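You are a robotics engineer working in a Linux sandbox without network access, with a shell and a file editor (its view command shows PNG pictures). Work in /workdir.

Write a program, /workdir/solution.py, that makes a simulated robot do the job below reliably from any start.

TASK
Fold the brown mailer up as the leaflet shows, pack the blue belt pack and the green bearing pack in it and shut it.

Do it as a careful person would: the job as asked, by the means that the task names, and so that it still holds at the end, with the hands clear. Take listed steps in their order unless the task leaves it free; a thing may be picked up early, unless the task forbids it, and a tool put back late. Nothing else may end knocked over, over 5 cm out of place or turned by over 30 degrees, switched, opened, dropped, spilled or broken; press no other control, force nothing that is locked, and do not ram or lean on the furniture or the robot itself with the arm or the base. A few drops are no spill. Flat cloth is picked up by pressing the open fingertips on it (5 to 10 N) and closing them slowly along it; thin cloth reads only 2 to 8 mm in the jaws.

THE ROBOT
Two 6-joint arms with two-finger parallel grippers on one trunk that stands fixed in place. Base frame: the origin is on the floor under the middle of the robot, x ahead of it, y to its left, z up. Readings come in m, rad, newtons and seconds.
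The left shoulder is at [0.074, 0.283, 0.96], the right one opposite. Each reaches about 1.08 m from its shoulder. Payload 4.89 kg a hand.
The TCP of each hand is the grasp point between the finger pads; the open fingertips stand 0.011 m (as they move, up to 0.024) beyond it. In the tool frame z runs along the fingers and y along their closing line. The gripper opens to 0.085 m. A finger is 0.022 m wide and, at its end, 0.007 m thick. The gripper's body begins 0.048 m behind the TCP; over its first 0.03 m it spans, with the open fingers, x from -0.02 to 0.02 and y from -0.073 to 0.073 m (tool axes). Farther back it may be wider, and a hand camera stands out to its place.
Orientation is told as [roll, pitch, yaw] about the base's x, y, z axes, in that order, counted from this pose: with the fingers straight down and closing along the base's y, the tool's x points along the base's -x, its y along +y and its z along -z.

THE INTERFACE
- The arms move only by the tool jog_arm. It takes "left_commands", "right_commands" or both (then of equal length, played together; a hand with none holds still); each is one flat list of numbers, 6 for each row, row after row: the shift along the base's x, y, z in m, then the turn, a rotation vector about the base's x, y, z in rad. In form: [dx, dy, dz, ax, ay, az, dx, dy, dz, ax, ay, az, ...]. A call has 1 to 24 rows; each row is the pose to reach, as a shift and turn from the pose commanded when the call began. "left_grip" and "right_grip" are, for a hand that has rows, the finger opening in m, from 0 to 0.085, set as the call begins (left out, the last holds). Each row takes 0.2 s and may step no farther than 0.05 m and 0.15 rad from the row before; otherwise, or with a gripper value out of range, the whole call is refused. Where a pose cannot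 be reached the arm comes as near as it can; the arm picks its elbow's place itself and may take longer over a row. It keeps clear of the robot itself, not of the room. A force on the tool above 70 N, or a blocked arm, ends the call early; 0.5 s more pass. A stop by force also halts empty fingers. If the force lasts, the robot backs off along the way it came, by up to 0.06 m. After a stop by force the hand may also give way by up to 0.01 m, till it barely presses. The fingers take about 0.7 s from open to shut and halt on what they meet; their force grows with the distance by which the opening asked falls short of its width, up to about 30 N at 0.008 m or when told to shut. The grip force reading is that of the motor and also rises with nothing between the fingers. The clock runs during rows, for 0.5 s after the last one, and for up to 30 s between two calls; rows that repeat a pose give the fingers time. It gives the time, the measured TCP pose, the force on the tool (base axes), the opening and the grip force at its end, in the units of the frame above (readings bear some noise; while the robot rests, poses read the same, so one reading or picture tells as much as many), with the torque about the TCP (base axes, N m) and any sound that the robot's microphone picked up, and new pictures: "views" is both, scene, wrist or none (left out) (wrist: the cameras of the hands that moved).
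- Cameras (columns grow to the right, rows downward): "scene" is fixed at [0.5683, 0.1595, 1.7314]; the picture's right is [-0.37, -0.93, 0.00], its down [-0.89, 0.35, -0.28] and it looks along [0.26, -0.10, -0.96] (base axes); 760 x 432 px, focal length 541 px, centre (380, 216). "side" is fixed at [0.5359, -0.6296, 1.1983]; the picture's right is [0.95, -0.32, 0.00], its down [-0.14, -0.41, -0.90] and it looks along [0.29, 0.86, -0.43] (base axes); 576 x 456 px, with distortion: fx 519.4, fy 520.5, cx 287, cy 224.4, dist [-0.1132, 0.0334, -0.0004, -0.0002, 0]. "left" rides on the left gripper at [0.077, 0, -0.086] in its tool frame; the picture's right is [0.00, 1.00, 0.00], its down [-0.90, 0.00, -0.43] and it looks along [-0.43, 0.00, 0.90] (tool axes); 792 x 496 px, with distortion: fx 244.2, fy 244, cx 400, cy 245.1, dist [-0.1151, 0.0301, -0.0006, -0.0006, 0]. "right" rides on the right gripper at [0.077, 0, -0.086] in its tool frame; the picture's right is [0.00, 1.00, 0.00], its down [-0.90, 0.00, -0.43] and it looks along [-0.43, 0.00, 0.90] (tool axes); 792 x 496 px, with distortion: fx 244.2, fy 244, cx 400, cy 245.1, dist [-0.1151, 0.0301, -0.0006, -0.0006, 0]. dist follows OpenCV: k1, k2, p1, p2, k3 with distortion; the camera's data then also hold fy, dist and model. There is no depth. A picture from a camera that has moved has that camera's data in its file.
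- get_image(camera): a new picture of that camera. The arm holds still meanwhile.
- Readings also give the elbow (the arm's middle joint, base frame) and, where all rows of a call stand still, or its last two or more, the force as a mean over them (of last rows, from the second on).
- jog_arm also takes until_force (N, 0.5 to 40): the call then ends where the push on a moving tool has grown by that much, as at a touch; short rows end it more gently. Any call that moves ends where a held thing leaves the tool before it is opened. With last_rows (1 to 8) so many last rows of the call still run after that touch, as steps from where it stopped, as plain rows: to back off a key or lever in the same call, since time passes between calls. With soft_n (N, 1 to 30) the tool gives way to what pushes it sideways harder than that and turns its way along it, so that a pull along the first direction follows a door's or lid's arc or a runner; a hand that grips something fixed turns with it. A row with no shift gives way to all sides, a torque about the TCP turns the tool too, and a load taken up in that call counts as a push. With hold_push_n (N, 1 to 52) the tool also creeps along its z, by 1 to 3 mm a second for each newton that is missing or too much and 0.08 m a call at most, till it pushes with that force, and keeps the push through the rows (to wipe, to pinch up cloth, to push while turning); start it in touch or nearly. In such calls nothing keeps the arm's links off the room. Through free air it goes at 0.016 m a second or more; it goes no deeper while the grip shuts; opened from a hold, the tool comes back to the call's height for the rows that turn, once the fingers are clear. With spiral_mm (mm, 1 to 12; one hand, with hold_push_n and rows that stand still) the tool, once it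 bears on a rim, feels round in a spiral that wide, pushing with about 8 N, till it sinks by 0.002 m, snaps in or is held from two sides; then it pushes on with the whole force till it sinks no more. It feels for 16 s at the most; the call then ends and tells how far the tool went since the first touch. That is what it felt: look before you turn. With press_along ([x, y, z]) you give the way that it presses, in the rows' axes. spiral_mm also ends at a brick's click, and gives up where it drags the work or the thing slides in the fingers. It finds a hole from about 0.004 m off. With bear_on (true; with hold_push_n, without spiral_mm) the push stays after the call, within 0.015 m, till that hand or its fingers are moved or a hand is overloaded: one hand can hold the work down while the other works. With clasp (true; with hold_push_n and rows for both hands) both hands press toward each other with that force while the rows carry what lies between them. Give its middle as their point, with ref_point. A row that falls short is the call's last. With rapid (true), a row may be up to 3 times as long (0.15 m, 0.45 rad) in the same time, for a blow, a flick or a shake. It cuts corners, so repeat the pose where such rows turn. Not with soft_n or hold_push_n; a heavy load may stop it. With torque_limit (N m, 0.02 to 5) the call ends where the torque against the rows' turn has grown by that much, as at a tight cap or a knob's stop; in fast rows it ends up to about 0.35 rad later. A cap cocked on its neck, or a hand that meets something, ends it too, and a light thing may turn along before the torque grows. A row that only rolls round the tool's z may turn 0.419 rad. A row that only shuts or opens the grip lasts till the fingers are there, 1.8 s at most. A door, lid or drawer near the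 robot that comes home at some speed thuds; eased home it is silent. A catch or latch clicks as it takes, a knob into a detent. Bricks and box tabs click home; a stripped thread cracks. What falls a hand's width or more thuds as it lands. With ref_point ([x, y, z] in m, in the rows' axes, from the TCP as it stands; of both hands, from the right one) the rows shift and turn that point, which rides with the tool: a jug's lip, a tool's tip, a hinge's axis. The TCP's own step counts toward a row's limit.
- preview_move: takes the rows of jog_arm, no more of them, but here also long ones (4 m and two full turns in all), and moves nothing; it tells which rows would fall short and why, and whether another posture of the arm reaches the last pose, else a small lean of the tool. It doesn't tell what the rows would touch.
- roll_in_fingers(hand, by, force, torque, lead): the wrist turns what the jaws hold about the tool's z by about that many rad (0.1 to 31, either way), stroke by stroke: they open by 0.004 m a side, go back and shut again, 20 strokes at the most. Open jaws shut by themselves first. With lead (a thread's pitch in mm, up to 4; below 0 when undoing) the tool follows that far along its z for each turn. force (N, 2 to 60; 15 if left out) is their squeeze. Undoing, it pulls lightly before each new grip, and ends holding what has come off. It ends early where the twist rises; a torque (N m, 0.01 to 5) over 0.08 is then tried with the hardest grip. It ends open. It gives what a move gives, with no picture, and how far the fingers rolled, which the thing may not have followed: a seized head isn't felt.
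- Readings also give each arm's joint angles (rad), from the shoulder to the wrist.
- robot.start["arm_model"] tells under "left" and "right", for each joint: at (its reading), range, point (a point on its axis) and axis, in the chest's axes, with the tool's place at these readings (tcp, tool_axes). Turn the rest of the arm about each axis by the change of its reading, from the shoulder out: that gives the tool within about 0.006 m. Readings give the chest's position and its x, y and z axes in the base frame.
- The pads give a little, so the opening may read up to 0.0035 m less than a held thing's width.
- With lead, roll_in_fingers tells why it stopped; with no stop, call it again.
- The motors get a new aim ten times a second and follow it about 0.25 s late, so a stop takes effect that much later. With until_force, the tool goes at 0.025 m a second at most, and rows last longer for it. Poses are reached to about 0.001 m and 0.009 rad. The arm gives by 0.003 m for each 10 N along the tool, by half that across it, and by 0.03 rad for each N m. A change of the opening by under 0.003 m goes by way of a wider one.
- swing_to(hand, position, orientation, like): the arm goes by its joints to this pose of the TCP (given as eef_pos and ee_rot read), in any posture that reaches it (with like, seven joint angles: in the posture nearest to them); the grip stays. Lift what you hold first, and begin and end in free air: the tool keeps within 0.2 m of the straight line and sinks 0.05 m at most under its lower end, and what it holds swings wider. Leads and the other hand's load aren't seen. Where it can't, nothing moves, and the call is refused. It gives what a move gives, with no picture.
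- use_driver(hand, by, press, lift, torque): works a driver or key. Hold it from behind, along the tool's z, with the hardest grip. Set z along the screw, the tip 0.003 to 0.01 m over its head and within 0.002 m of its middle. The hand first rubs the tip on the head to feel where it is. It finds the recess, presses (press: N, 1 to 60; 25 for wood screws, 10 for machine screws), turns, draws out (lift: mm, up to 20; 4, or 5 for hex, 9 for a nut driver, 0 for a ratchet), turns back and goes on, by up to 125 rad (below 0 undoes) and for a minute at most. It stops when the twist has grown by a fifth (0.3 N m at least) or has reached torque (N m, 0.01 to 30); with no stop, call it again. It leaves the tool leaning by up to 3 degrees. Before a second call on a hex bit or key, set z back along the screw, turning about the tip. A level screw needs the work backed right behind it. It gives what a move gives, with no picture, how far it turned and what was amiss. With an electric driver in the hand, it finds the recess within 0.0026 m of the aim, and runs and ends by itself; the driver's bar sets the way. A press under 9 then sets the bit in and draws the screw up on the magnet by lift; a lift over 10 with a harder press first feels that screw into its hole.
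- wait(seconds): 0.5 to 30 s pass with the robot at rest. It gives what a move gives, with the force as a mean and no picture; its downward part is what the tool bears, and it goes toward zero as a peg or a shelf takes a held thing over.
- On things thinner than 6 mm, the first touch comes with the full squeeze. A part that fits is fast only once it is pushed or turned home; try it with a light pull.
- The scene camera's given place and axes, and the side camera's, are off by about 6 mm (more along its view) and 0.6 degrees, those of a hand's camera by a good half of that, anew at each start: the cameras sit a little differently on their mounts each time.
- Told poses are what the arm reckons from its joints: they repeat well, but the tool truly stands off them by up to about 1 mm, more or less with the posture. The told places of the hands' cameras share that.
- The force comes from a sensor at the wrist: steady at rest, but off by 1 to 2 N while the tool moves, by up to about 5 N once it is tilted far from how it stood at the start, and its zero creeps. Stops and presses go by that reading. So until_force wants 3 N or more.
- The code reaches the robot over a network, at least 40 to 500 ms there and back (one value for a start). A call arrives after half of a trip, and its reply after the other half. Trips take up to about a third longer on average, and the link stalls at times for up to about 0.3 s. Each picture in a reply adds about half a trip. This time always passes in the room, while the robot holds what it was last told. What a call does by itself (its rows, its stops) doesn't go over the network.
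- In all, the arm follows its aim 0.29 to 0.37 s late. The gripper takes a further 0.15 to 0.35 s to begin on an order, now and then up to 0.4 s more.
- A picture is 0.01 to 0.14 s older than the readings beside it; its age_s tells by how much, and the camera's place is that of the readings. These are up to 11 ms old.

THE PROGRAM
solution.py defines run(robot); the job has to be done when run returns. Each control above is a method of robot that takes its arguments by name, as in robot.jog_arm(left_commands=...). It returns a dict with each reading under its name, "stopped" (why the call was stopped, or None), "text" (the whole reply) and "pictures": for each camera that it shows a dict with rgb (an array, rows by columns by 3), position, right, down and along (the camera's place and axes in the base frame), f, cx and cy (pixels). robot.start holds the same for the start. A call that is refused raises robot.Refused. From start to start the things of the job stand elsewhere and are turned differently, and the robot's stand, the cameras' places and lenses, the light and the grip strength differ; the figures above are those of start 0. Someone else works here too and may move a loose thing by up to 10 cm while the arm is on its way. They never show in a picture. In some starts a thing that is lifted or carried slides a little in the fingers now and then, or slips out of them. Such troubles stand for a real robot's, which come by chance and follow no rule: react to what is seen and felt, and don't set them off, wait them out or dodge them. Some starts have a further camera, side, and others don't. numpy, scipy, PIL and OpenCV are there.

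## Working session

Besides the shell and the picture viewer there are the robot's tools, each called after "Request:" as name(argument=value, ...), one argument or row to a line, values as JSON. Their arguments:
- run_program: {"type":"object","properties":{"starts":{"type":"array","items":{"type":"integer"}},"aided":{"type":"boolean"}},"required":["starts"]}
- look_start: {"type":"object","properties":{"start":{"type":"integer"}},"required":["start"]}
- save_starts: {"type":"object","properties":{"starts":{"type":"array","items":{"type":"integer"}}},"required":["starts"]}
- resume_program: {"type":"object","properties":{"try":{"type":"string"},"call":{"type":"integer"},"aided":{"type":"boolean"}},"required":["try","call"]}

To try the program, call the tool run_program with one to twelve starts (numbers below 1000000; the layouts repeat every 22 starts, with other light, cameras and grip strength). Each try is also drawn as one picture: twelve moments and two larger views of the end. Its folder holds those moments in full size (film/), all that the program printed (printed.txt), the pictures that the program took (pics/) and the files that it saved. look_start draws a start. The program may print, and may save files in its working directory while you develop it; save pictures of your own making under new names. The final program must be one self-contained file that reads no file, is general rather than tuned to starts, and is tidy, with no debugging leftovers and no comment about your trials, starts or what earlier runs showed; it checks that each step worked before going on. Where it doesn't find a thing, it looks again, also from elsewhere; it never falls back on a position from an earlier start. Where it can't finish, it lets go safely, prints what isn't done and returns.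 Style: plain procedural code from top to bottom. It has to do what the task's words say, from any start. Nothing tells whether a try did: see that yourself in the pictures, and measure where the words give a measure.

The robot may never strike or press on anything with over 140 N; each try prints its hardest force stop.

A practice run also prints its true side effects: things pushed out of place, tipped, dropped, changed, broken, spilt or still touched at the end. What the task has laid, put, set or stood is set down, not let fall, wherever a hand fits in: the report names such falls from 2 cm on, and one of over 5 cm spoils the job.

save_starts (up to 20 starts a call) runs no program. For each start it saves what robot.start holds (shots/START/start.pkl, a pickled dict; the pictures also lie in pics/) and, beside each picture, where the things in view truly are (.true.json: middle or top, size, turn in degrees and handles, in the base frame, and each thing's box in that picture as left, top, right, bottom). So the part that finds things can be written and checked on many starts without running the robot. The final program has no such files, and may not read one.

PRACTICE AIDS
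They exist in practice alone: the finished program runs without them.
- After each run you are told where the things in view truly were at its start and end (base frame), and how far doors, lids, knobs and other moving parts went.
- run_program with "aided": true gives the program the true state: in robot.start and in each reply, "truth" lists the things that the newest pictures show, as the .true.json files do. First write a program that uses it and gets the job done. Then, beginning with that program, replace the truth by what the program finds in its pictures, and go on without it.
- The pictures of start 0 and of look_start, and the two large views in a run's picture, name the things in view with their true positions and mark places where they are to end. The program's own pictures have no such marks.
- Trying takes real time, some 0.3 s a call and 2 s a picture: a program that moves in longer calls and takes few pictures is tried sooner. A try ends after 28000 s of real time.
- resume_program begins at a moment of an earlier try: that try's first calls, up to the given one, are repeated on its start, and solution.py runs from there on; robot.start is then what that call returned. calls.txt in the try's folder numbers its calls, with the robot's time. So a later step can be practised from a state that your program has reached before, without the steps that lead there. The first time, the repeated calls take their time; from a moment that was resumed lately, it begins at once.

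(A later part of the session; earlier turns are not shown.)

```bash
cd /workdir && sed -n 1,400p n/d_steps.py
```

```text
# ---------------------------------------------------------------- finding the blank

def find_blank():
    """Find the flat blank roughly, with any camera, from higher up if need be."""
    for attempt in range(3):
        for camera in ('scene',) + HANDS:
            shot, = take(camera)
            q = spot_blank(shot)
            if q is None or not learn_card(shot, q):
                continue
            q, agree, _ = fit_mailer([shot], q, {'x': 20, 'y': 20, 'yaw': 10, 'z': 20}, (16, 10, 6, 4, 3))
            if agree > 0.7:
                S['mailer'] = q
                return shot
        both(lambda h: (vec(450 + 100 * attempt, -SIDE[h] * (450 - 250 * attempt), 1080), DOWN))
    raise GiveUp('the flat mailer was not found')


def calibrate(shots, height_slack):
    """Find how the hand cameras sit on their mounts, and with that where the blank lies."""
    slack = {(h, i): 3 if i < 3 else 0.35 for h in HANDS for i in range(6)}
    guess = {**S['mailer'], **dict.fromkeys(slack, 0.0)}
    return fit_mailer(shots, guess, {**slack, 'x': 20, 'y': 20, 'yaw': 3, 'z': height_slack})[:2]


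def survey():
    """Look at the blank from several sides; find the table's edge and the packs."""
    for _ in range(3):
        first, shots = find_blank(), []
        q = S['mailer']
        for swing in (55, -55):
            both(lambda h: (vec(q['x'] - 70, q['y'] - SIDE[h] * 150, q['z'] + 195), rz(SIDE[h] * swing) @ DOWN), 0)
            shots += take(*HANDS)
        for shot in shots:
            learn_card(shot, q)
        S['mailer'], agree = calibrate(shots, 20)
        edge = find_edge(shots, S['mailer'])
        if agree > 0.7 and edge:
            break
    else:
        raise GiveUp('the mailer and the edge of its table could not be made out')
    S['survey'], S['edge'] = (shots, S['mailer']), edge
    for name in PACKS:
        S[name] = find_pack(shots + [first], S['mailer'], name, to_base((0, 100, 0)), 450)


def overhang():
    """How far the middle of the base lies behind the table's edge, and how far it is turned from it."""
    yaw, point = S['edge']
    return (to_base((0, 0, 0))[:2] - point) @ vec(-sin(yaw), cos(yaw)), wrap(S['mailer']['yaw'] - yaw)


def corner(h, end, gap, z):
    """A shut finger in the corner behind (end 1) or before (end -1) a side panel of the flat blank."""
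    pose = lambda tilt, z: tip((SIDE[h] * (148 + gap), end * (56 + gap), z), lean(tilt, -90), offset=(11 * end, 0, 0))
    tilt = next((t for t in range(10, 40, 3) if reach_to_spare(h, pose(t, 110)) > 20), 40)
    return pose(tilt if end > 0 else 0, z)


def reach_corners(end):
    """Bring the fingers down just over two corners, following the blank if it is moved meanwhile."""
    low = False
    for _ in range(8):
        before = S['mailer']
        both(lambda h: corner(h, end, 5, 14 if low else 110), 0)
        look()
        still = np.hypot(S['mailer']['x'] - before['x'], S['mailer']['y'] - before['y']) < (5 if low else 12)
        if low and still:
            return
        if low:
            both(lambda h: here(h, (0, 0, 96)))
            look()
        low = still
    raise GiveUp('the mailer does not lie still')


def feel_table():
    """Touch the table beside the blank, and correct the cameras by its true height."""
    for _ in range(3):
        reach_corners(1)
        heights = []
        for h in HANDS:
            go(h, corner(h, 1, 5, -12), until_force=3, pause=0)
            p, R = measured(h)
            heights.append((p + R @ vec(11, 0, tip_depth(0)))[2] + 0.4)
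        if abs(heights[0] - heights[1]) < 1.8:
            break
    else:
        raise GiveUp('the fingers did not get down beside the mailer')
    now = S['mailer']
    shots, surveyed = S.pop('survey')
    S['mailer'] = {**surveyed, 'z': np.mean(heights)}
    q, _ = calibrate(shots, 0.01)
    S['edge'] = find_edge(shots, q) or S['edge']
    S['mailer'] = {**q, **{k: now[k] + q[k] - surveyed[k] for k in ('x', 'y', 'yaw')}}


def drag_blank(end):
    """With the fingers in two corners, bring the blank square to the table's edge, its front wall over it."""
    start = S['mailer']
    yaw, point = S['edge']
    along, inward = vec(cos(yaw), sin(yaw)), vec(-sin(yaw), cos(yaw))
    offset = np.clip(to_base((0, 0, 0))[:2] @ along, -150, -100)
    goal = offset * along + (point @ inward + INSET) * inward
    change = {'x': goal[0] - start['x'], 'y': goal[1] - start['y'], 'yaw': wrap(yaw - start['yaw'])}
    paths = {h: [] for h in HANDS}
    for t in np.linspace(0, 1, 8):
        S['mailer'] = {**start, **{k: start[k] + t * d for k, d in change.items()}}
        for h in HANDS:
            paths[h].append(corner(h, end, 0, 0.2))
    move(paths, step=12)
    both(lambda h: [corner(h, end, 3, 2), corner(h, end, 3, 100)])
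    look()


def bring_to_edge():
    """Have the blank lie with its front over the table's edge, where a finger can get under it."""
    for _ in range(4):
        inset, skew = overhang()
        if abs(inset - INSET) < 4 and abs(skew) < 2:
            return
        end = 1 if inset + 2.6 * abs(skew) > INSET + 2 else -1
        if tip_of('left')[2] > 10:
            reach_corners(end)
            both(lambda h: corner(h, end, 5, 0.2), until_force=8)
        drag_blank(end)
    raise GiveUp("the mailer could not be brought to the table's edge")


# ---------------------------------------------------------------- walls and ears

def raise_back_wall():
    """Tip the blank over the table's edge, slip a finger under the lid and swing the back wall up."""
    under = lean(63, 180, 0)
    holder = lambda x, y, z: tip((x, y, z), lean(52, -90), 60, (11, 0, 0))

    def arc(a):
        swing, gap = 20 * np.clip((a - 30) / 60, 0, 1), np.interp(a, [10, 60, 140], [12, 9, 10])
        point = (-72, 56.5 + 118 * cos(a) + gap * sin(a), 1.5 + 118 * sin(a) - gap * cos(a))
        return tip(point, lean(63, 180 - swing, -swing))

    move({'left': tip((-175, 175, 67), under), 'right': holder(0, -100, 25)}, {'right': 60}, pause=0)
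    go('right', holder(0, -100, -24), step=8)
    go('left', [tip((-150, 175, 42), under), tip((-72, 175, 14), under)], step=20, pause=0)
    go('right', holder(0, -100, 10), step=8, pause=0)
    go('right', [holder(0, -100, 55), holder(-10, -8, 55), holder(-10, -8, 20)], pause=0)
    bear_down('right', 28)
    go('left', [arc(a) for a in range(20, 131, 10)])
    go('left', [arc(a) for a in (135, 140, 143, 146)], pause=2)
    away = tip((-190, 135, 100), lean(63, 160, -20))
    go('left', [arc(a) for a in range(130, 49, -10)] + [away, home('left')])
    ease_off('right', 64)
    go('right', [holder(-10, -8, 50), holder(0, -130, 80), holder(150, -150, 100)])


def base_holder(h, x, y, z):
    return tip((SIDE[h] * x, y, z), lean(), 40)


def hold_base(h):
    go(h, [base_holder(h, *p) for p in ((200, 5, 130), (32, 5, 110), (32, 17, 50), (32, 17, 14))], 40)
    bear_down(h, 25)


def free_base(h):
    ease_off(h, 44)
    go(h, [base_holder(h, 32, 10, 50), base_holder(h, 32, 5, 110), home(h)], 0)


def raise_front_wall():
    """From under the overhang, swing the front wall up and well past upright, so that it stays."""
    finger = lambda x, y, z: tip((x, y, z), lean(45, -90))

    def arc(a):
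        r, gap = np.interp(a, [0, 90], [50, 42]), np.interp(a, [0, 45, 90, 135, 180], [15, 13, 9, 2, 9])
        return finger(62, -56.5 - r * cos(a) - gap * sin(a), 1.5 + r * sin(a) - gap * cos(a))

    go('right', [finger(150, -150, 100), finger(62, -150, 40), finger(62, -150, -22), finger(62, -112, -22)], 0)
    go('right', [arc(a) for a in range(10, 161, 10)])
    go('right', [arc(a) for a in range(165, 186, 5)], until_force=12, pause=0)
    away = [finger(62, -120, 60), finger(90, -120, 110), tip((190, -30, 130), lean(20, 0))]
    go('right', [arc(a) for a in range(165, 59, -15)] + away)


def fold_ear(h, wall):
    """Push an ear round its crease until it nearly lies on its wall; it springs back to square."""
    s, end, tilt = SIDE[h], (1 if wall == 'back' else -1), S['mailer'][wall]
    up, inward, out = vec(0, end * cos(tilt), sin(tilt)), vec(0, -end * sin(tilt), cos(tilt)), vec(s, 0, 0)
    crease = vec(s * 90, end * 56.5, 1.5) + 24 * up

    def point(a, gap=10):
        return crease + 36 * (cos(a) * out + sin(a) * inward) + gap * (sin(a) * out - cos(a) * inward)

    def hand(a):
        pitch = np.interp(a, [30, 120], [-end * (95 - tilt), 12 * (end > 0)])
        return rx(pitch) @ lean(np.interp(a, [30, 110], [45, 25]), outward(h))

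    behind = point(0, 28)
    go(h, [tip((s * 180, behind[1], 110), hand(0)), tip((s * 175, behind[1], 50), hand(0)), tip(behind, hand(0))], 0)
    go(h, [tip(point(a), hand(a)) for a in np.linspace(0, 160, 12)])
    away = [tip((s * 150, end * 45, 45), hand(60)), tip((s * 180, end * 45, 110), hand(60))]
    go(h, [tip(point(a), hand(a)) for a in np.linspace(145, 60, 6)] + away)


def bend_wing(h):
    """Give a wing of the lid a first bend, so that the hand gets past it to the back ear."""
    finger = lambda x, before: tip(on_panel('lid', (SIDE[h] * x, 180, before)), lean(50, outward(h)))
    go(h, [finger(175, 50), finger(165, -22), finger(113, -22), finger(113, 70), finger(180, 70)], 0, step=30)


def fold_ears(h):
    fold(lambda: fold_ear(h, 'front'), [h], f'the {h} front ear', **{h + ' front ear': 83})
    if S['mailer'][h + ' wing'] < 12:
        bend_wing(h)
    fold(lambda: fold_ear(h, 'back'), [h], f'the {h} back ear', **{h + ' back ear': 83, h + ' wing': 47})


def lift_side(h):
    """From under the overhang, crease a side panel so that it stands off the table."""
    s = SIDE[h]
    finger = lambda x, y, z: tip((s * x, y, z), lean(50, -90))

    def arc(a):
        gap = np.interp(a, [0, 90], [13, 8])
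        return finger(93.3 + 95 * cos(a) + gap * sin(a), np.interp(a, [0, 15], [-46, -40]),
                      1.5 + 95 * sin(a) - gap * cos(a))

    go(h, [finger(190, -90, 100), finger(188, -80, -25), finger(188, -47, -25)], 0)
    go(h, [arc(a) for a in range(0, 81, 10)])
    away = [shifted(arc(20), (0, -45, 0)), shifted(arc(20), (s * 40, -45, 90)), tip((s * 220, -20, 135), lean(15, -90))]
    go(h, [arc(a) for a in range(70, 19, -10)] + away)


def right_walls(h):
    """Push the long walls back up, which the folding of their ears has bent outward."""
    for end in (1, -1):
        finger = lambda x, y, z: tip((SIDE[h] * x, end * y, z), rx(-end * 20) @ lean(45, outward(h)))
        go(h, [finger(180, 100, 110), finger(150, 100, 50), finger(76, 100, 42)], 0, pause=0)
        go(h, finger(76, 66, 42), step=12)
        go(h, [finger(76, 100, 42), finger(150, 100, 50), finger(180, 100, 110)], pause=0)
    go(h, home(h))


# ---------------------------------------------------------------- rolling the sides

def hold_ears(h):
    """Pinch the tips of two ears and draw them down, which sets both long walls upright."""
    jaws = lambda x, y, z: tip((SIDE[h] * x, y, z), lean(35, -90))
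    for y in (11.5, 14.5, 8.5, 11.5):
        go(h, [jaws(150, -40, 120), jaws(94, -20, 80), jaws(93, y, 27)], 26)
        go(h, jaws(91, y, 27), 0, pause=3)
        go(h, jaws(91, y - 1, 0), step=5, until_force=36)
        _, y, z = tip_of(h)
        go(h, jaws(91, y - 1, z - 1), step=4)
        if z < 14 and opening_of(h) > 1.5:
            S['mailer'] = {**S['mailer'], 'front': 90.0, 'back': 88.0}
            look(OTHER[h])
            if min(S['mailer']['front'], S['mailer']['back']) > 82:
                return
        free_ears(h)
        S['mailer'] = {**S['mailer'], 'front': 80.0, 'back': 72.0}
        look()
    raise GiveUp('the long walls could not be set upright')


def free_ears(h):
    go(h, [here(h, (0, 0, 2)), here(h, (0, -25, 60)), here(h, (SIDE[h] * 70, -40, 110)), home(h)], 24)


def lean_lid_back(h):
    """Bend the lid back, out of the way of the inner walls and the packs."""
    s, R = SIDE[h], lean(30, -90)
    arc = lambda a: tip((s * 30, 56.5 + 80 * sin(a) - 6 * cos(a), 59.5 + 80 * cos(a) + 6 * sin(a)), R)
    go(h, [tip((s * 150, 0, 170), R), tip((s * 30, 0, 150), R), arc(-10)] + [arc(a) for a in range(0, 101, 10)], 0)
    go(h, [arc(a) for a in range(95, 9, -15)] + [tip((s * 150, 0, 170), R), home(h)])


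def inner_wall_point(bend, r):
    """A point r along the inner wall when that is bent so far from the outer wall, and the wall's normal."""
    top = min(0.62 * bend, 45 + 0.25 * bend)
    crease = vec(93.3 - 6.8 * sin(top), 59.5 + 6.8 * cos(top))
    return crease + r * vec(-sin(bend), cos(bend)), vec(cos(bend), sin(bend))


def wrap_side(h):
    """One open finger raises a side and rolls its inner wall over; then the jaws close on both walls."""
    s = SIDE[h]
    hand = lambda tilt: lean(tilt, outward(h)) @ ry(-15)
    finger = lambda x, z, tilt=48, opening=59: tip((s * x, -4, z), hand(tilt), opening, (0, s * (opening / 2 + 3), -1))
    arc = lambda a: (93.3 + 99 * cos(a) + 4.5 * sin(a), 1.5 + 99 * sin(a) - 4.5 * cos(a))
    go(h, [finger(*p, 48, 30) for p in ((245, 120), (232, 42), (205, 42), arc(30), arc(45))], 30, pause=0)
    path = [finger(*arc(a)) for a in range(50, 91, 10)]
    for bend in range(10, 91, 10):
        point, normal = inner_wall_point(bend, np.interp(bend, [20, 50, 80, 90], [32, 22, 22, 30]))
        path.append(finger(*(point + 4.5 * normal), np.interp(bend, [60, 90], [48, 42])))
    go(h, path, 59)
    for bend in (100, 120, 135, 150, 165):
        point, normal = inner_wall_point(bend, np.interp(bend, [120, 150], [36, 48]))
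        inner, outer = point + 1.5 * normal, vec(95.3, np.interp(bend, [120, 150], [24, 11]))
        span, middle = outer - inner, (outer + inner) / 2
        width = np.linalg.norm(span)
        pose = tip((s * middle[0], -4, middle[1]), hand(np.degrees(np.arctan2(-span[1], span[0]))), width)
        go(h, pose, pause=0)
        if np.linalg.norm(S['reply'][h + '_force']) > 25:
            raise GiveUp(f'the {h} inner wall is caught on its way down')
        go(h, pose, width, pause=2)
    jaws = lambda z, tilt=0: tip((s * 89.5, -4, z), hand(tilt))
    for z in (15, 9, 9):
        go(h, jaws(z), 0, step=3, pause=3)
        for rocking in (jaws(z + 4), jaws(z + 2, 10), jaws(z + 2, -6), jaws(z + 2)):
            if opening_of(h) > 14:
                go(h, rocking, step=3, pause=2)
        if 6 < opening_of(h) < 14:
            return
        set_grip(h, 24)
        go(h, jaws(9))
    raise GiveUp(f'the {h} side did not roll over')


def latch_side(h, ear_hand=None):
    """With the jaws still round the roll, press it down with the palm until its tabs click home."""
    jaws = lambda y, z, tilt: tip((SIDE[h] * 89.5, y, z), lean(tilt, -90))
    set_grip(h, 13)
    go(h, [jaws(12, 27, 30), jaws(34, 34, 48)], step=8)
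    go(h, jaws(34, 14, 48), until_force=8, pause=0)
    set_grip(h, 7)
    press(h, 25)
    if ear_hand:
        set_grip(ear_hand, 24)
    for attempt in range(4):
        if attempt:
            press(h, 12, 13)
            press(h, 6, 0)
            press(h, 6, 7.5)
        press(h, 45 if attempt < 2 else 52, pause=8)
        if S['clicks']:
            press(h, 8, 0)
            return
    raise GiveUp(f'the tabs of the {h} side did not click home')


def roll_side(h, ear_hand=None):
    S['clicks'] = 0
    wrap_side(h)
    latch_side(h, ear_hand)
    square = ('outer', 'top', 'inner', 'front ear', 'back ear')
    S['mailer'] = {**S['mailer'], **{f'{h} {name}': 90.0 for name in square}, 'front': 88.0, 'back': 86.0}


def release_roll(h):
    ease_off(h, 34, (0, -6, 14))
    go(h, [here(h, (0, -35, 50)), here(h, (SIDE[h] * 90, -45, 105)), home(h)])


def slide_onto_table():
    """Slide the box, by its left roll, fully onto the table and midway between the packs."""
    sides = [to_mailer(S[name][1])[0] for name in PACKS if S[name]]
    middle = np.mean(sides) if len(sides) == 2 else 0
    place = to_base((0, 0, 0)) @ frame()[0][:, 0]
    by = vec(np.clip(place + np.clip(middle, -60, 60), -165, -80) - place, 68 - overhang()[0], 0)
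    go('left', here('left', by), step=15, hold_push_n=2, press_along=[0, 0, -1])
    S['mailer'] = {**S['mailer'], **dict(zip('xy', to_base(by)))}
    release_roll('left')


# ---------------------------------------------------------------- packing

def seek_pack(name):
    """Where a pack lies now: looked for where it was, then all round, then from elsewhere."""
    views = [(0, 135), (120, 170), (-40, 220)]
    for attempt, (y, z) in enumerate(views):
        if attempt:
            both(lambda h: tip((SIDE[h] * 230, y, z), lean(25, -90)))
        shots = take(*HANDS)
        found = S[name] and find_pack(shots, S['mailer'], name, S[name][1], 190)
        found = found or find_pack(shots + take('scene'), S['mailer'], name, to_base((0, 120, 0)), 450)
        if found:
            S[name] = found
            if attempt:
                both(home)
            return
    raise GiveUp(f'the {name} pack was not found')


def pack_place(name):
    """Middle of a pack and the azimuth of its length, in the mailer's frame."""
    _, place, yaw = S[name]
    return to_mailer(place) * [1, 1, 0], wrap(yaw - S['mailer']['yaw'], 180)


def in_box(name):
    x, y, _ = pack_place(name)[0]
    return abs(x) < 85 and abs(y) < 55


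def grip_pose(grip, middle, azimuth, height):
    """The hand's pose on a pack that lies so, with the pack's underside at this height."""
    camera = azimuth + grip['camera']
    point = middle + rz(camera) @ vec(grip['shift'], 0, height + grip['low'] + 11 * sin(grip['tilt']))
```

```bash
cd /workdir && sed -n 400,760p n/d_steps.py
```

```text
    point = middle + rz(camera) @ vec(grip['shift'], 0, height + grip['low'] + 11 * sin(grip['tilt']))
    return tip(point, lean(grip['tilt'], camera, camera), grip['width'])


def grips_on(name, h, camera, tilt):
    """The ways to use one lean of a hand on a pack, each with its cost.

    A 'stow' grip suits the box, after a 'shift' the pack is gripped anew, and a 'pull' only draws it from behind.
    The blue pack is stowed by its upper half, or the hand's knuckles would wedge between the long walls.
    """
    across = camera % 180 == 0
    depth, width = PACKS[name] if across else PACKS[name][::-1]
    grip = {'hand': h, 'camera': camera, 'tilt': tilt, 'use': 'shift', 'shift': 0, 'low': 3.5, 'width': width,
            'open': min(85, width + (12 if in_box(name) else 22)), 'azimuth': pack_place(name)[1]}
    apart = min(width - 16, 50)
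    grips = [(120 + tilt, {**grip, 'use': 'pull', 'shift': -depth / 2 - 19 - tilt / 4, 'width': apart, 'open': apart})]
    if width < 80 and tilt < 45:
        grips += [(30 + tilt + width / 9, grip)] + [(44 + tilt, {**grip, 'shift': depth / 2 - 14})] * across
    if across == (name == 'blue') and not tilt:
        grips.append((0, {**grip, 'use': 'stow', 'low': 8 if across else 3.5}))
    return grips


def choose_grip(name):
    """The plainest grip on a pack that an arm can reach and that keeps the hand off the mailer."""
    middle, azimuth = pack_place(name)
    choices = []
    for h in HANDS:
        detour = 100 * (SIDE[h] * middle[0] < -60) - SIDE[h] * middle[0] / 99
        for camera in range(-270, 91, 90):
            for tilt in (0, 15, 25, 33, 41, 50) if -205 < azimuth + camera < 25 else ():
                choices += [(cost + detour, grip) for cost, grip in grips_on(name, h, camera, tilt)]
    for _, grip in sorted(choices, key=lambda c: c[0]):
        poses = [over_pack(grip, name, 0)] + ([pulled(grip, name)] if grip['use'] == 'pull' else [])
        if all(reach_to_spare(grip['hand'], pose) > 15 and clearance(pose, grip['open']) > 3 for pose in poses):
            return grip
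    if in_box(name):
        return min(choices, key=lambda c: c[0])[1]
    raise GiveUp(f'the {name} pack lies where no hand can take it')


def held_place(name, grip):
    """Like pack_place, but with the azimuth counted from the end that the grip was chosen for."""
    middle, azimuth = pack_place(name)
    return middle, grip['azimuth'] + wrap(azimuth - grip['azimuth'], 180)


def over_pack(grip, name, back):
    p, R = grip_pose(grip, *held_place(name, grip), 3 * in_box(name))
    return p - back * R[:, 2], R


def pulled(grip, name):
    """Where the hand is when it has drawn the pack nearer."""
    way = held_place(name, grip)[1] + grip['camera']
    return shifted(over_pack(grip, name, 0), (85 * cos(way), 85 * sin(way), 0))


def spot_from_above(name, grip, span):
    """Look at a pack from the hand over it. True if it lies about where it was thought to, and within reach."""
    _, place, yaw = S[name]
    S[name] = find_pack(take(grip['hand']), S['mailer'], name, place, span)
    return (S[name] and np.linalg.norm(S[name][1] - place) < 25 and abs(wrap(S[name][2] - yaw, 180)) < 12
            and reach_to_spare(grip['hand'], over_pack(grip, name, 0)) > 6)


def pick_up(name):
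    """Come down on a pack, looking at it on the way, and grip it. Gives the grip, or None for a new try."""
    grip = choose_grip(name)
    h = grip['hand']
    back = next((d for d in (110, 85, 60) if reach_to_spare(h, over_pack(grip, name, d)) > 5), 40)
    hover = over_pack(grip, name, back)
    x, y, _ = to_mailer(hover[0])
    way = [] if in_box(name) else [(to_base((SIDE[h] * max(abs(x), 230), min(y, 120), 150)), hover[1])]
    go(h, way + [hover], 85)
    if spot_from_above(name, grip, 170):
        go(h, over_pack(grip, name, 32 + 30 * in_box(name)), grip['open'])
        if spot_from_above(name, grip, 130) and go(h, [over_pack(grip, name, d) for d in (20, 0)], until_force=9):
            if grip['use'] == 'pull':
                go(h, pulled(grip, name), step=15)
                go(h, here(h, (0, 0, 45)), pause=0)
                S[name] = find_pack(take(h), S['mailer'], name, S[name][1], 170)
            else:
                set_grip(h, 0)
                if holding(grip):
                    return grip
        go(h, [here(h), here(h), here(h, (0, 0, 70))], grip['open'], pause=0)
    go(h, way + [home(h)])
    return None


def holding(grip):
    return -6 < opening_of(grip['hand']) - grip['width'] < 3


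def carry(name, grip):
    """Set the pack down in the box or, if the grip does not allow that, beside it for a new grip."""
    h, s, stowing = grip['hand'], SIDE[grip['hand']], grip['use'] == 'stow'
    middle, azimuth = held_place(name, grip)
    camera = azimuth + grip['camera']
    if stowing:
        camera = -90 if name == 'green' else 0 if camera > -90 else -180
    else:
        camera = np.clip(camera, -170, -10)
    at = lambda x, y, z, a=camera - grip['camera']: grip_pose(grip, vec(x, y, 0), a, z)
    x, y, z = (s * 225, 25, -3) if not stowing else (0, -1.5, 4.5) if name == 'blue' else (0, -20, 0)
    if in_box(name):
        path = [at(*middle[:2], 22, azimuth)] + ([] if stowing else [at(0, 0, 75), at(x, y, 75)])
    else:
        wide = s * max(s * middle[0], 225)
        path = [at(*middle[:2], 10, azimuth), at(wide, min(middle[1], 200), 10, azimuth), at(s * 225, 25, 10)]
        if stowing:
            path += [at(s * 185, y, 10), at(s * 175, y, 75), at(x, y, 75)]
    if go(h, path + [at(x, y, 22 if stowing else 10)], carrying=True) and holding(grip):
        go(h, at(x, y, z), until_force=4, pause=0, carrying=True)
        if name == 'green' and stowing and tip_of(h)[2] > 16:
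            go(h, [at(x, y, 22), at(x, y - 7, 22), at(x, y - 7, z)], until_force=4, pause=0, carrying=True)
    S[name] = (0, to_base((*tip_of(h)[:2], 16)), S['mailer']['yaw'] + camera - grip['camera'])
    go(h, here(h, (0, 0, 0.5)), grip['width'] + (5 if name == 'blue' else 8), pause=3)
    go(h, [here(h, (0, 0, max(0, 120 - tip_of(h)[2]))), home(h)])


def push_blue_back():
    """With two fingers, which also set it straight, push the blue pack back to make room for the green one."""
    (x, y, _), azimuth = pack_place('blue')
    fingers = lambda y, z: tip((np.clip(x, -20, 20), y, z), lean(), 36)
    start = max(y - 40 - 30 * abs(sin(azimuth)), -41)
    go('left', [fingers(-20, 120), fingers(start, 70), fingers(start, 28)], 36)
    if go('left', fingers(start, 9), until_force=6, pause=0):
        go('left', fingers(-6, 9), step=12)
    go('left', [here('left', (0, -4, 1)), fingers(-16, 110), home('left')])


def lies_right(name):
    (x, y, _), azimuth = pack_place(name)
    length, width = PACKS[name]
    half_x = (length * cos(azimuth) + width * abs(sin(azimuth))) / 2
    half_y = (length * abs(sin(azimuth)) + width * cos(azimuth)) / 2
    return abs(x) + half_x < 78 and (y - half_y > 2 if name == 'blue' else y - half_y > -48 and y + half_y < 12)


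def stow(name):
    for _ in range(10):
        if S[name] is None:
            seek_pack(name)
        (x, y, _), azimuth = pack_place(name)
        if in_box(name) and lies_right(name):
            return
        if name == 'blue' and abs(x) < 22 and 25 * abs(sin(azimuth)) - 7 < y < 55 and abs(azimuth) < 25:
            push_blue_back()
        else:
            grip = pick_up(name)
            if grip is None:
                continue
            carry(name, grip)
        look()
        seek_pack(name)
    raise GiveUp(f'the {name} pack could not be laid in the box')


# ---------------------------------------------------------------- shutting

def on_lid(angle, along, before=0, x=0):
    """A point so far along the lid and before its inner face; the angle counts from upright."""
    return vec(x, 56.5 - along * sin(angle) - before * cos(angle), 59.5 + along * cos(angle) - before * sin(angle))


def lid_angle():
    return S['mailer']['back'] + S['mailer']['lid'] - 90


def hold_box(y):
    """The right hand holds the box down by its right roll."""
    finger = lambda x, z: tip((x, y, z), lean(20, 0, 0), offset=(-11, 0, 0))
    go('right', [finger(150, 120), finger(88, 85), finger(88, 70)], 0)
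    bear_down('right', 18)


def free_box():
    ease_off('right')
    go('right', [here('right', (60, 0, 50)), home('right')])


def on_flap(lid, tilt, along):
    """The left jaws on the flap, their tips so far along it from its crease."""
    return tip(on_lid(lid, 109.5) + along * vec(0, -sin(tilt), cos(tilt)), rx(tilt) @ lean(camera=-180))


def take_lid():
    """Raise the lid with open jaws astride its flap, and pinch it."""
    def astride(lid, tilt, depth, gap=0):
        point = on_lid(lid, 161) - depth * vec(0, -sin(tilt), cos(tilt)) - (28.5 - gap) * vec(0, cos(tilt), sin(tilt))
        return tip(point, rx(tilt) @ lean(camera=-180), 60)

    start = min(lid_angle(), -10)
    tilt = lambda lid: np.interp(lid, [-50, -10], [15, 0])
    approach = [astride(start, tilt(start), depth, 14) for depth in (-40, -25, 20)]
    go('left', [shifted(approach[0], (-120, -60, 10))] + approach[1:], 60)
    go('left', [astride(a, tilt(a), np.interp(a, [-45, -5], [20, 44])) for a in np.linspace(start, 0, 7)])
    go('left', on_flap(0, 0, -12), 24, step=12)
    set_grip('left', 0)
    if not 1.5 < opening_of('left') < 7:
        raise GiveUp('the lid was not caught')


def crease_wings():
    """While the left hand holds the lid, the right one wipes each wing flat; it springs back to square."""
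    ease_off('right')
    go('right', [here('right', (50, -20, 40)), tip((150, -40, 135), lean(65, -90))], pause=0)
    for s in (1, -1):
        finger = lambda x, before: tip(on_lid(0, 74, before, s * x), lean(65, -90), offset=(-11, 0, 0))
        go('right', [finger(145, 75), finger(145, 7)], pause=0)
        go('right', [finger(*p) for p in ((135, 8), (125, 16), (112, 28), (90, 34), (70, 34), (56, 26), (50, 16))], step=10)
        go('right', finger(48, 3), until_force=5, pause=0)
        go('right', [finger(50, 25), finger(56, 45), finger(56, 75)], step=15, pause=0)
    go('right', [tip((150, -40, 135), lean(65, -90)), home('right')])


def crease_flap():
    """Bend the flap far over, then bring the lid forward so that it stays near upright."""
    set_grip('left', 12)
    go('left', on_flap(0, 0, 4), pause=0)
    set_grip('left', 0)
    go('left', [on_flap(a, np.interp(a, [-62, 0], [58, 0]), 4) for a in range(-8, -63, -6)])
    go('left', [on_flap(a, np.interp(a, [-56, 0, 16], [58, 62, 70]), 4) for a in range(-56, 17, 8)])
    go('left', [on_flap(a, 64, 4) for a in (6, -4)], pause=0)
    set_grip('left', 40)
    go('left', [on_flap(-4, 64, 80), tip((-110, -60, 220), rx(30) @ lean(camera=-180)), home('left')])


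def shut_lid():
    """One open finger brings the lid down while the other turns the flap in behind the front wall."""
    R = lean(camera=-180)
    rear = lambda y, z: tip((-20, y - 35, z), R, 70)
    behind = lambda lid, below, give=0: rear(*on_lid(lid, 109.5 - below, -1.5)[1:] - vec(0, give))
    start = lid_angle()
    _, y, z = on_lid(start, 109.5)
    go('left', [tip((-170, 30, 225), R), rear(y + 14, max(z + 52, 200)), rear(y + 14, z - 22)], 85)
    go('left', [behind(a, 22) for a in np.linspace(start, 58, 8)], 78)
    go('left', here('left'), 70, pause=2)
    go('left', [behind(58, 50), behind(58, 76)], step=8)
    go('left', [behind(*p) for p in ((62, 76), (66, 74, 1.5), (72, 70, 3), (77, 67, 3.5), (80, 66, 3.5))], step=4)
    go('left', [behind(83, 56, 2), behind(88, 50)], step=5)
    go('left', rear(-2, 50), until_force=14, pause=0)
    go('left', [rear(-2, 130), tip((-170, -10, 200), R), home('left')])


# ---------------------------------------------------------------- the job

def fold_walls():
    fold(raise_back_wall, ['left'], 'the back wall', back=72, left_wing=18)
    hold_base('left')
    fold(raise_front_wall, ['right'], 'the front wall', front=80)


def fold_all_ears():
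    fold_ears('right')
    free_base('left')
    look()
    hold_base('right')
    fold_ears('left')


def prepare_sides():
    fold(lambda: lift_side('left'), ['left'], 'the left side', left_outer=35)
    right_walls('left')
    free_base('right')
    look(front=80, back=72)
    hold_ears('right')
    fold(lambda: lean_lid_back('left'), ['left'], 'the lid', lid=-52)


def roll_left():
    roll_side('left', 'right')
    free_ears('right')
    look('right')


def roll_right():
    fold(lambda: lift_side('right'), ['right'], 'the right side', right_outer=35)
    roll_side('right')
    release_roll('right')
    slide_onto_table()
    look()


def pack_both():
    for name in PACKS:
        stow(name)


def crease_lid():
    hold_box(-42)
    take_lid()
    crease_wings()
    hold_box(-30)
    crease_flap()
    free_box()
    S['mailer'] = {**S['mailer'], 'back': 90.0, 'lid': -5.0, 'flap': 58.0, 'left wing': 90.0, 'right wing': 90.0}
    look()
    if any(stands_out(S['shots'], S['mailer'], h + ' wing') for h in HANDS):
        raise GiveUp('a wing of the lid would not fold')


def is_shut():
    """Whether the lid is down, with neither its wings nor its flap left outside."""
    S['mailer'] = {**S['mailer'], 'back': 88.0, 'lid': 44.0, 'flap': 55.0}
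    if not look(lid=92, flap=90) or lid_angle() < 85:
        return False
    for name in ('left wing', 'right wing', 'flap'):
        if stands_out(S['shots'], S['mailer'], name):
            raise GiveUp(f"the lid's {name} is outside")
    return True


def shut():
    for _ in range(3):
        hold_box(-15)
        shut_lid()
        free_box()
        if is_shut():
            return
    raise GiveUp('the lid would not stay shut')


def let_go():
    """Open the hands and take them up and away."""
    for h in HANDS:
        try:
            S['aim'][h] = measured(h)
            go(h, (S['aim'][h][0] + vec(0, 0, 2), S['aim'][h][1]), min(85, opening_of(h) + 20), pause=3)
            p, R = measured(h)
            S['aim'][h] = p, R
            go(h, [(p - 50 * R[:, 2], R), (p - 50 * R[:, 2] + vec(-20, 0, 70), R)], until_force=15)
        except (GiveUp, S['robot'].Refused):
            print(f'The {h} hand could not be drawn back.')


def run(robot):
    S.update(robot=robot, reply=robot.start, clicks=0)
    S['aim'] = {h: measured(h) for h in HANDS}
    try:
        survey()
        feel_table()
        bring_to_edge()
        fold_walls()
        fold_all_ears()
        prepare_sides()
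        roll_left()
        roll_right()
        pack_both()
        crease_lid()
        shut()
        print('The mailer is folded, packed and shut.')
    except (GiveUp, robot.Refused) as trouble:
        let_go()
        print(f'Not done, the mailer is not packed and shut: {trouble}.')
```

```bash
cd /workdir && cat n/b_see.py
```

```text
# ---------------------------------------------------------------- the mailer's shape

def rectangle(x0, x1, y0, y1):
    return [(x0, y0), (x1, y0), (x1, y1), (x0, y1)]


def make_panels():
    """Name -> (parent, a point of its crease, way it runs from there, outline on the flat blank)."""
    notch = [(10 * cos(a), -114.5 + 10 * sin(a)) for a in range(180, -1, -30)]
    ear = [(0, 2.5), (47, 2.5), (51, 6), (51, 41), (27, 54), (0, 56)]
    wing = [(0, 2.5), (23, 12), (38, 30), (48, 50), (48, 83), (0, 102)]
    flap = [(77, 224), (77, 255), (74, 265.5), (66.5, 273), (56.5, 275.5)]
    panels = {
        'base': (None, None, None, rectangle(-93.3, 93.3, -56.5, 56.5)),
        'front': ('base', (0, -56.5), (0, -1), [(90, -114.5), (90, -56.5), (-90, -56.5), (-90, -114.5)] + notch),
        'back': ('base', (0, 56.5), (0, 1), rectangle(-90, 90, 56.5, 114.5)),
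        'lid': ('back', (0, 114.5), (0, 1), rectangle(-82, 82, 114.5, 224)),
        'flap': ('lid', (0, 224), (0, 1), flap + [(-x, y) for x, y in flap[::-1]]),
    }
    for h, s in SIDE.items():
        for wall, e in (('front', -1), ('back', 1)):
            outline = [(s * (90 + r), e * (56.5 + d)) for r, d in ear]
            panels[f'{h} {wall} ear'] = (wall, (s * 90, 0), (s, 0), outline)
        panels[h + ' outer'] = ('base', (s * 93.3, 0), (s, 0), rectangle(s * 93.3, s * 151.3, -57, 57))
        panels[h + ' top'] = (h + ' outer', (s * 151.3, 0), (s, 0), rectangle(s * 151.3, s * 158.1, -55, 55))
        panels[h + ' inner'] = (h + ' top', (s * 158.1, 0), (s, 0), rectangle(s * 158.1, s * 213.3, -52.5, 52.5))
        panels[h + ' wing'] = ('lid', (s * 82, 0), (s, 0), [(s * (82 + d), 114.5 + t) for d, t in wing])
    return panels


def make_rim(panels):
    """Points along the outlines: panel number, place, direction along the edge, direction out of the panel."""
    rows = []
    for i, (_, _, _, outline) in enumerate(panels.values()):
        a = np.array(outline, float)
        b = np.roll(a, -1, 0)
        sense = np.sign((a[:, 0] * b[:, 1] - a[:, 1] * b[:, 0]).sum())
        for p, q in zip(a, b):
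            n = int(np.linalg.norm(q - p) / 4)
            t = unit(q - p)
            for k in range(n):
                rows.append([i, *(p + (q - p) * (k + 0.5) / n), 1.5, *t, 0, sense * t[1], -sense * t[0], 0])
    rows = np.array(rows)
    return rows[:, 0].astype(int), rows[:, 1:4], rows[:, 4:7], rows[:, 7:10]


PANELS = make_panels()
RIM = make_rim(PANELS)
CARD = (0.18, 0.29)


def flat_mailer(x, y, yaw):
    return {**dict.fromkeys(PANELS, 0.0), 'x': x, 'y': y, 'yaw': yaw, 'z': TABLE, 'roll': 0.0, 'pitch': 0.0}


def place_panels(q):
    """Turn and shift of each panel from the flat blank into the base frame."""
    placed = {}
    for name, (parent, point, way, _) in PANELS.items():
        if parent is None:
            placed[name] = rz(q['yaw']) @ ry(q['roll']) @ rx(q['pitch']), vec(q['x'], q['y'], q['z'])
        else:
            R, t = placed[parent]
            fold = turn(q[name] * vec(way[1], -way[0], 0))
            c = vec(*point, 1.5)
            placed[name] = R @ fold, t + R @ (c - fold @ c)
    return np.array([p[0] for p in placed.values()]), np.array([p[1] for p in placed.values()])


# ---------------------------------------------------------------- pictures

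def make_shot(name, picture):
    """A picture with its camera and the colour measures that the searches use."""
    rgb = cv2.GaussianBlur(picture['rgb'].astype(np.float32), (0, 0), 0.7)
    light = np.percentile(rgb[::4, ::4].max(2), 95)
    logs = np.log(rgb + 0.04 * light)
    dist = picture.get('dist')
    return {
        'name': name, 'rgb': rgb, 'bright': rgb.max(2) / light,
        'red': logs[..., 0] - logs[..., 1], 'yellow': logs[..., 1] - logs[..., 2],
        'position': 1000 * vec(*picture['position']),
        'axes': np.array([picture['right'], picture['down'], picture['along']], float).T,
        'focal': vec(picture['f'], picture.get('fy') or picture['f']),
        'centre': vec(picture['cx'], picture['cy']),
        'dist': np.zeros(5) if dist is None else vec(*dist),
    }


def mount(shot, q):
    """The camera's place and axes, corrected for the way it sits on its mount."""
    e = vec(*(q.get((shot['name'], i), 0.0) for i in range(6)))
    return shot['position'] + shot['axes'] @ e[:3], shot['axes'] @ turn(e[3:])


def project(shot, q, points):
    """Pixels of points in the base frame, and whether each lies well before the lens."""
    position, axes = mount(shot, q)
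    c = (points - position) @ axes
    depth = np.maximum(c[..., 2], 0.3 * np.linalg.norm(c[..., :2], axis=-1) + 1)
    x, y = c[..., 0] / depth, c[..., 1] / depth
    k1, k2, p1, p2, k3 = shot['dist']
    r2 = x * x + y * y
    g = 1 + r2 * (k1 + r2 * (k2 + r2 * k3))
    u = x * g + 2 * p1 * x * y + p2 * (r2 + 2 * x * x)
    v = y * g + p1 * (r2 + 2 * y * y) + 2 * p2 * x * y
    return np.stack([u, v], -1) * shot['focal'] + shot['centre'], depth == c[..., 2]


def sample(image, pixels, outside=np.nan):
    grid = pixels.astype(np.float32)
    flat = grid.ndim == 2
    out = cv2.remap(image, grid[None] if flat else grid, None, cv2.INTER_LINEAR, borderValue=(outside,) * 3)
    return out[0] if flat else out


def table_grid(x0, x1, y0, y1, step, z):
    x, y = np.meshgrid(np.arange(x0, x1, step), np.arange(y0, y1, step))
    return np.stack([x, y, np.full_like(x, z)], -1)


def from_above(shot, q, grid, key):
    pixels, ahead = project(shot, q, grid)
    pixels[~ahead] = -9
    return sample(shot[key], pixels)


def silhouette(shot, q):
    """Mask of the mailer in a picture, at twice the picture's size."""
    rows, cols = shot['red'].shape
    mask = np.zeros((2 * rows, 2 * cols), np.uint8)
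    R, t = place_panels(q)
    for i, (_, _, _, outline) in enumerate(PANELS.values()):
        a = np.array(outline, float)
        ring = (a[:, None] + (np.roll(a, -1, 0) - a)[:, None] * np.arange(8)[:, None] / 8).reshape(-1, 2)
        for z in (0, 1.5, 3):
            pixels = project(shot, q, np.c_[ring, np.full(len(ring), z)] @ R[i].T + t[i])[0]
            cv2.fillPoly(mask, [np.round(16 * (2 * pixels + 0.5)).astype(np.int32)], 255, shift=4)
    return mask


def learn_card(shot, q):
    """Note the card's colour in this camera, from where the mailer is known to lie."""
    inside = cv2.erode(silhouette(shot, q)[::2, ::2], np.ones((7, 7))) > 0
    inside &= shot['bright'] > 0.35
    if inside.sum() < 500:
        return False
    S['card', shot['name']] = np.median(shot['red'][inside]), np.median(shot['yellow'][inside])
    return True


def cardness(shot):
    """About 1 on card, 0 on the room behind it, not a number where it is too dark to tell."""
    if 'card' not in shot:
        red0, yellow0 = S['card', shot['name']]
        red, yellow = shot['red'] - red0, shot['yellow'] - yellow0
        off_hue = np.maximum(np.abs(0.85 * red - 0.53 * yellow) - 0.09, 0)
        card = np.clip(1 + (red + yellow) / 0.42, 0, 1) - off_hue / 0.12
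        card[(shot['bright'] < 0.27) & (card < 0.5)] = np.nan
        shot['card'] = np.clip(card, 0, 1).astype(np.float32)
    return shot['card']


def match_outline(shot, q, reach):
    """Pair points of the mailer's expected outline with the nearest edge of card in the picture."""
    panel, flat, along, out = RIM
    R, t = place_panels(q)
    R, t = R[panel], t[panel]
    points = np.einsum('nij,nj->ni', R, flat) + t
    pixels, ahead = project(shot, q, points)
    step = lambda d: project(shot, q, points + np.einsum('nij,nj->ni', R, d))[0] - pixels
    tangent = step(along)
    length = np.linalg.norm(tangent, axis=1) + 1e-9
    normal = tangent[:, ::-1] * [1, -1] / length[:, None]
    normal *= np.where((normal * step(out)).sum(1) < 0, -1, 1)[:, None]
    face = step(np.tile(vec(0, 0, 1.5), (len(flat), 1)))
    sign = np.where((normal * face).sum(1) < 0, -1, 1)[:, None]
    flat, pixels = flat + sign * vec(0, 0, 1.5), pixels + sign * face
    mask = silhouette(shot, q)
    free = lambda d: sample(mask, 2 * (pixels + d * normal) + 0.5, 255) < 64
    keep = ahead & free(1.5) & free(3.5) & (length > 0.2)
    panel, flat, pixels, normal, length = panel[keep], flat[keep], pixels[keep], normal[keep], length[keep]
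    if not keep.any():
        return None
    offsets = np.arange(-reach - 4, reach + 5.0)
    profile = sample(cardness(shot), pixels[:, None] + offsets[:, None] * normal[:, None])
    n = len(offsets) - 7
    window = np.stack([profile[:, i:i + n] for i in range(8)])
    inner, outer = window[:2].mean(0), window[6:].mean(0)
    half = (inner + outer) / 2
    edge = (window[3] >= half) & (window[4] < half) & (inner > 0.6) & (inner - outer > 0.3)
    place = offsets[:n] + 1.5 + np.clip((window[2:6] - outer) / np.maximum(inner - outer, 0.1), 0, 1).sum(0)
    edge &= np.isfinite(place)
    best = np.where(edge, np.abs(place), np.inf).argmin(1)
    rows = np.arange(len(best))
    found = edge[rows, best]
    visible = np.isfinite(profile[:, reach:reach + 9]).all(1)
    goal = (pixels * normal).sum(1) + place[rows, best]
    return {'panel': panel[found], 'flat': flat[found], 'normal': normal[found], 'goal': goal[found],
            'weight': np.minimum(length[found], 1), 'visible': visible.sum()}


def misfit(matches, q):
    R, t = place_panels(q)
    out = []
    for shot, m in matches:
        points = np.einsum('nij,nj->ni', R[m['panel']], m['flat']) + t[m['panel']]
        out.append((project(shot, q, points)[0] * m['normal']).sum(1) - m['goal'])
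    return np.concatenate(out)


def fit_mailer(shots, guess, slack, reaches=(30, 22, 16, 10, 6, 4, 3)):
    """Fit the values named in slack to the outlines in the shots.

    Gives the new values, the share of the outline that agrees, and the doubt left in each value.
    """
    q = dict(guess)
    names = list(slack)
    firmness = 1 / vec(*slack.values()) ** 2
    for reach in reaches:
        matches = [(shot, match_outline(shot, q, reach)) for shot in shots]
        matches = [(shot, m) for shot, m in matches if m and len(m['goal'])]
        if not matches:
            return dict(guess), 0.0, dict(slack)
        error = misfit(matches, q)
        slope = np.stack([(misfit(matches, {**q, k: q.get(k, 0.0) + 0.05}) - error) / 0.05 for k in names], 1)
        drift = vec(*(q.get(k, 0.0) - guess.get(k, 0.0) for k in names))
        weights = np.concatenate([m['weight'] for _, m in matches]) / 4
        change = np.zeros(len(names))
        for scale in (reach / 2, reach / 3, reach / 4, reach / 4):
            w = weights / (1 + ((error + slope @ change) / scale) ** 2) ** 2 / max(1, scale)
            normal = slope.T @ (slope * w[:, None]) + np.diag(firmness)
            change = -np.linalg.solve(normal, slope.T @ (w * error) + firmness * drift)
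        for k, d in zip(names, change):
            q[k] = q.get(k, 0.0) + d
    agree = (np.abs(error + slope @ change) < 2).sum() / max(sum(m['visible'] for _, m in matches), 30)
    return q, agree, dict(zip(names, np.sqrt(np.diag(np.linalg.inv(normal)))))


def stands_out(shots, q, name):
    """Whether a panel that should be folded in is seen standing out beyond the rest of the mailer."""
    grown = lambda mask, n: cv2.dilate(mask, np.ones((n, n))) > 0
    for angle in range(-60, 61, 15):
        inside, around = [], []
        for shot in shots:
            rest, whole = (silhouette(shot, {**q, name: a})[::2, ::2] for a in (q[name], angle))
            beyond = ~grown(rest, 7) & np.isfinite(cardness(shot))
            inside += list(cardness(shot)[beyond & (whole > 0)])
            around += list(cardness(shot)[beyond & grown(whole, 21) & (whole == 0)])
        if min(len(inside), len(around)) > 200 and np.mean(inside) - np.mean(around) > 0.62:
            return True
    return False


def spot_blank(shot):
    """Rough place of the flat blank: the best match of its shape with what is brown."""
    step, half = 5.0, 64
    grid = table_grid(-100, 1400, -900, 1000, step, TABLE + 3)
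    red, yellow = (np.nan_to_num(from_above(shot, {}, grid, k)) for k in ('red', 'yellow'))
    brown = np.clip(np.minimum(1.6 * red, yellow), -0.2, 0.5).astype(np.float32)
    best = (-1, None)
    for yaw in range(-180, 180, 5):
        shape = np.zeros((2 * half + 1,) * 2, np.uint8)
        for _, _, _, outline in PANELS.values():
            corners = np.array(outline, float) @ rz(yaw)[:2, :2].T / step + half
            cv2.fillPoly(shape, [np.round(corners).astype(np.int32)], 1)
        margin = cv2.dilate(shape, np.ones((13, 13))) - shape
        inside = shape - cv2.erode(shape, np.ones((13, 13)))
        pattern = (inside / inside.sum() - margin / margin.sum()).astype(np.float32)
        _, score, _, (i, j) = cv2.minMaxLoc(cv2.matchTemplate(brown, pattern, cv2.TM_CCORR))
        if score > best[0]:
            best = (score, flat_mailer(*grid[j + half, i + half, :2], yaw))
    return best[1] if best[0] > 0.12 else None


def find_edge(shots, q):
    """The table's edge before the flat blank: the yaw that faces it squarely, and a point on it."""
    grid = table_grid(-420, 420, -340, 160, 2.0, 0.0) @ rz(q['yaw']).T + vec(q['x'], q['y'], q['z'])
    points = []
    for shot in shots:
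        pixels, ahead = project(shot, q, grid)
        pixels[~ahead] = -9
        blank = sample(cv2.dilate(silhouette(shot, q), np.ones((13, 13))), 2 * pixels, 0) > 0
        tint = cv2.blur(shot['red'] + shot['yellow'], (3, 3))
        tint, bright = sample(tint, pixels), sample(shot['bright'], pixels)
        beside = (cv2.dilate(blank.astype(np.uint8), np.ones((31, 31))) > 0) & ~blank & (bright > 0.3)
        if beside.sum() < 200:
            continue
        grey = np.percentile(tint[beside], 35)
        table = (tint < grey + 0.14) & (bright > 0.3) & ~blank
        beyond = (tint >= grey + 0.14) & (bright > 0.12) & ~blank
        rim = table[4:-4] & table[6:-2] & table[8:] & ~table[3:-5] & beyond[2:-6] & beyond[:-8]
        points.append((grid[4:-4] + grid[3:-5])[rim][:, :2] / 2)
    points = np.concatenate(points or [np.zeros((0, 2))])
    if len(points) < 60:
        return None
    best = (0, None, None)
    for yaw in q['yaw'] + np.arange(-50, 50, 0.5):
        depth = points @ vec(-sin(yaw), cos(yaw))
        votes = np.convolve(np.bincount(((depth - depth.min()) / 2).astype(int)), [1, 1, 1], 'same')
        if votes.max() > best[0]:
            best = (votes.max(), yaw, np.abs(depth - depth.min() - 2 * votes.argmax() - 1) < 4)
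    votes, yaw, on_line = best
    middle = points[on_line].mean(0)
    _, spread, axes = np.linalg.svd(points[on_line] - middle, full_matrices=False)
    if votes < 60 or spread[0] / np.sqrt(votes) < 50:
        return None
    return yaw + wrap(np.degrees(np.arctan2(axes[0, 1], axes[0, 0])) - yaw, 180), middle


PACKS = {'blue': (110, 45), 'green': (75, 40)}
PACK_HEIGHT = 16


def pack_pattern(name, yaw, step):
    """Weights that pick out a pack's coloured band and its white half against their surroundings."""
    length, width = PACKS[name]
    n = int(np.hypot(length + 70, width + 70) / 2 / step) + 1
    x, y = np.meshgrid(*[np.arange(-n, n + 1) * step] * 2)
    u, v = x * cos(yaw) + y * sin(yaw), y * cos(yaw) - x * sin(yaw)
    box = lambda a, v0, v1: np.clip(np.minimum(a - abs(u), np.minimum(v - v0, v1 - v)) / step + 0.5, 0, 1)
    grown = lambda d: box(length / 2 + d, -width / 2 - d, width / 2 + d)
    mean = lambda a: a / a.sum()
    band, white = box(length / 2, 1.5, width / 2), box(length / 2, -width / 2, 1.5)
    colour = mean(band) - mean(grown(9) - band) - 2 * mean(grown(35) - grown(18))
    light = mean(white) - mean(box(length / 2 + 9, -width / 2 - 9, 1.5) - white)
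    return colour.astype(np.float32), light.astype(np.float32)


def match_pack(shot, q, name, grid, yaws):
    """Best match of a pack's top in a grid of points: score, place, yaw."""
    step = grid[0, 1, 0] - grid[0, 0, 0]
    red, yellow, bright = (from_above(shot, q, grid, k) for k in ('red', 'yellow', 'bright'))
    red0, yellow0 = S.get(('card', shot['name']), CARD)
    red, yellow = np.nan_to_num(red - red0 + CARD[0]), np.nan_to_num(yellow - yellow0 + CARD[1])
    tint = -(red + yellow) if name == 'blue' else 2 * np.minimum(-red, yellow)
    tint = np.clip(tint - 0.15, 0, 0.55).astype(np.float32)
    pale = (np.log(np.fmax(bright, 0.3)) - np.abs(red) - np.abs(yellow)).astype(np.float32)
    best = (0.0, None, None)
    for yaw in yaws:
        colour, light = pack_pattern(name, yaw, step)
        a = cv2.filter2D(tint, -1, colour, borderType=cv2.BORDER_REPLICATE)
        b = cv2.filter2D(pale, -1, light, borderType=cv2.BORDER_REPLICATE)
        score = np.sqrt(np.maximum(a, 0) * np.clip(b if step > 3 else 0.4 * b + 0.25, 0, 0.6))
        j, i = np.unravel_index(score.argmax(), score.shape)
        if score[j, i] > best[0]:
            best = (score[j, i], grid[j, i], yaw)
    return best


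def find_pack(shots, q, name, middle, span):
    """Place and yaw of a pack that lies within span of a point, by the shots that agree best; or None."""
    around = lambda p, r, step: table_grid(p[0] - r, p[0] + r, p[1] - r, p[1] + r, step, q['z'] + PACK_HEIGHT + 1)
    found = []
    for shot in shots:
        score, place, yaw = match_pack(shot, q, name, around(middle, span, 4.0), range(0, 360, 12))
        if score > 0.08:
            found.append(match_pack(shot, q, name, around(place, 100, 2.0), yaw + np.arange(-9, 10, 3))
                         + (shot['name'] in HANDS,))
    found = [f for f in found if f[0] > 0.16]
    if not found:
        return None
    groups = [[g for g in found if np.linalg.norm(g[1] - f[1]) < 30] for f in found]
    group = max(groups, key=lambda g: sum(f[0] ** 2 for f in g))
    return max(group, key=lambda f: (f[3], f[0]))[:3]
```

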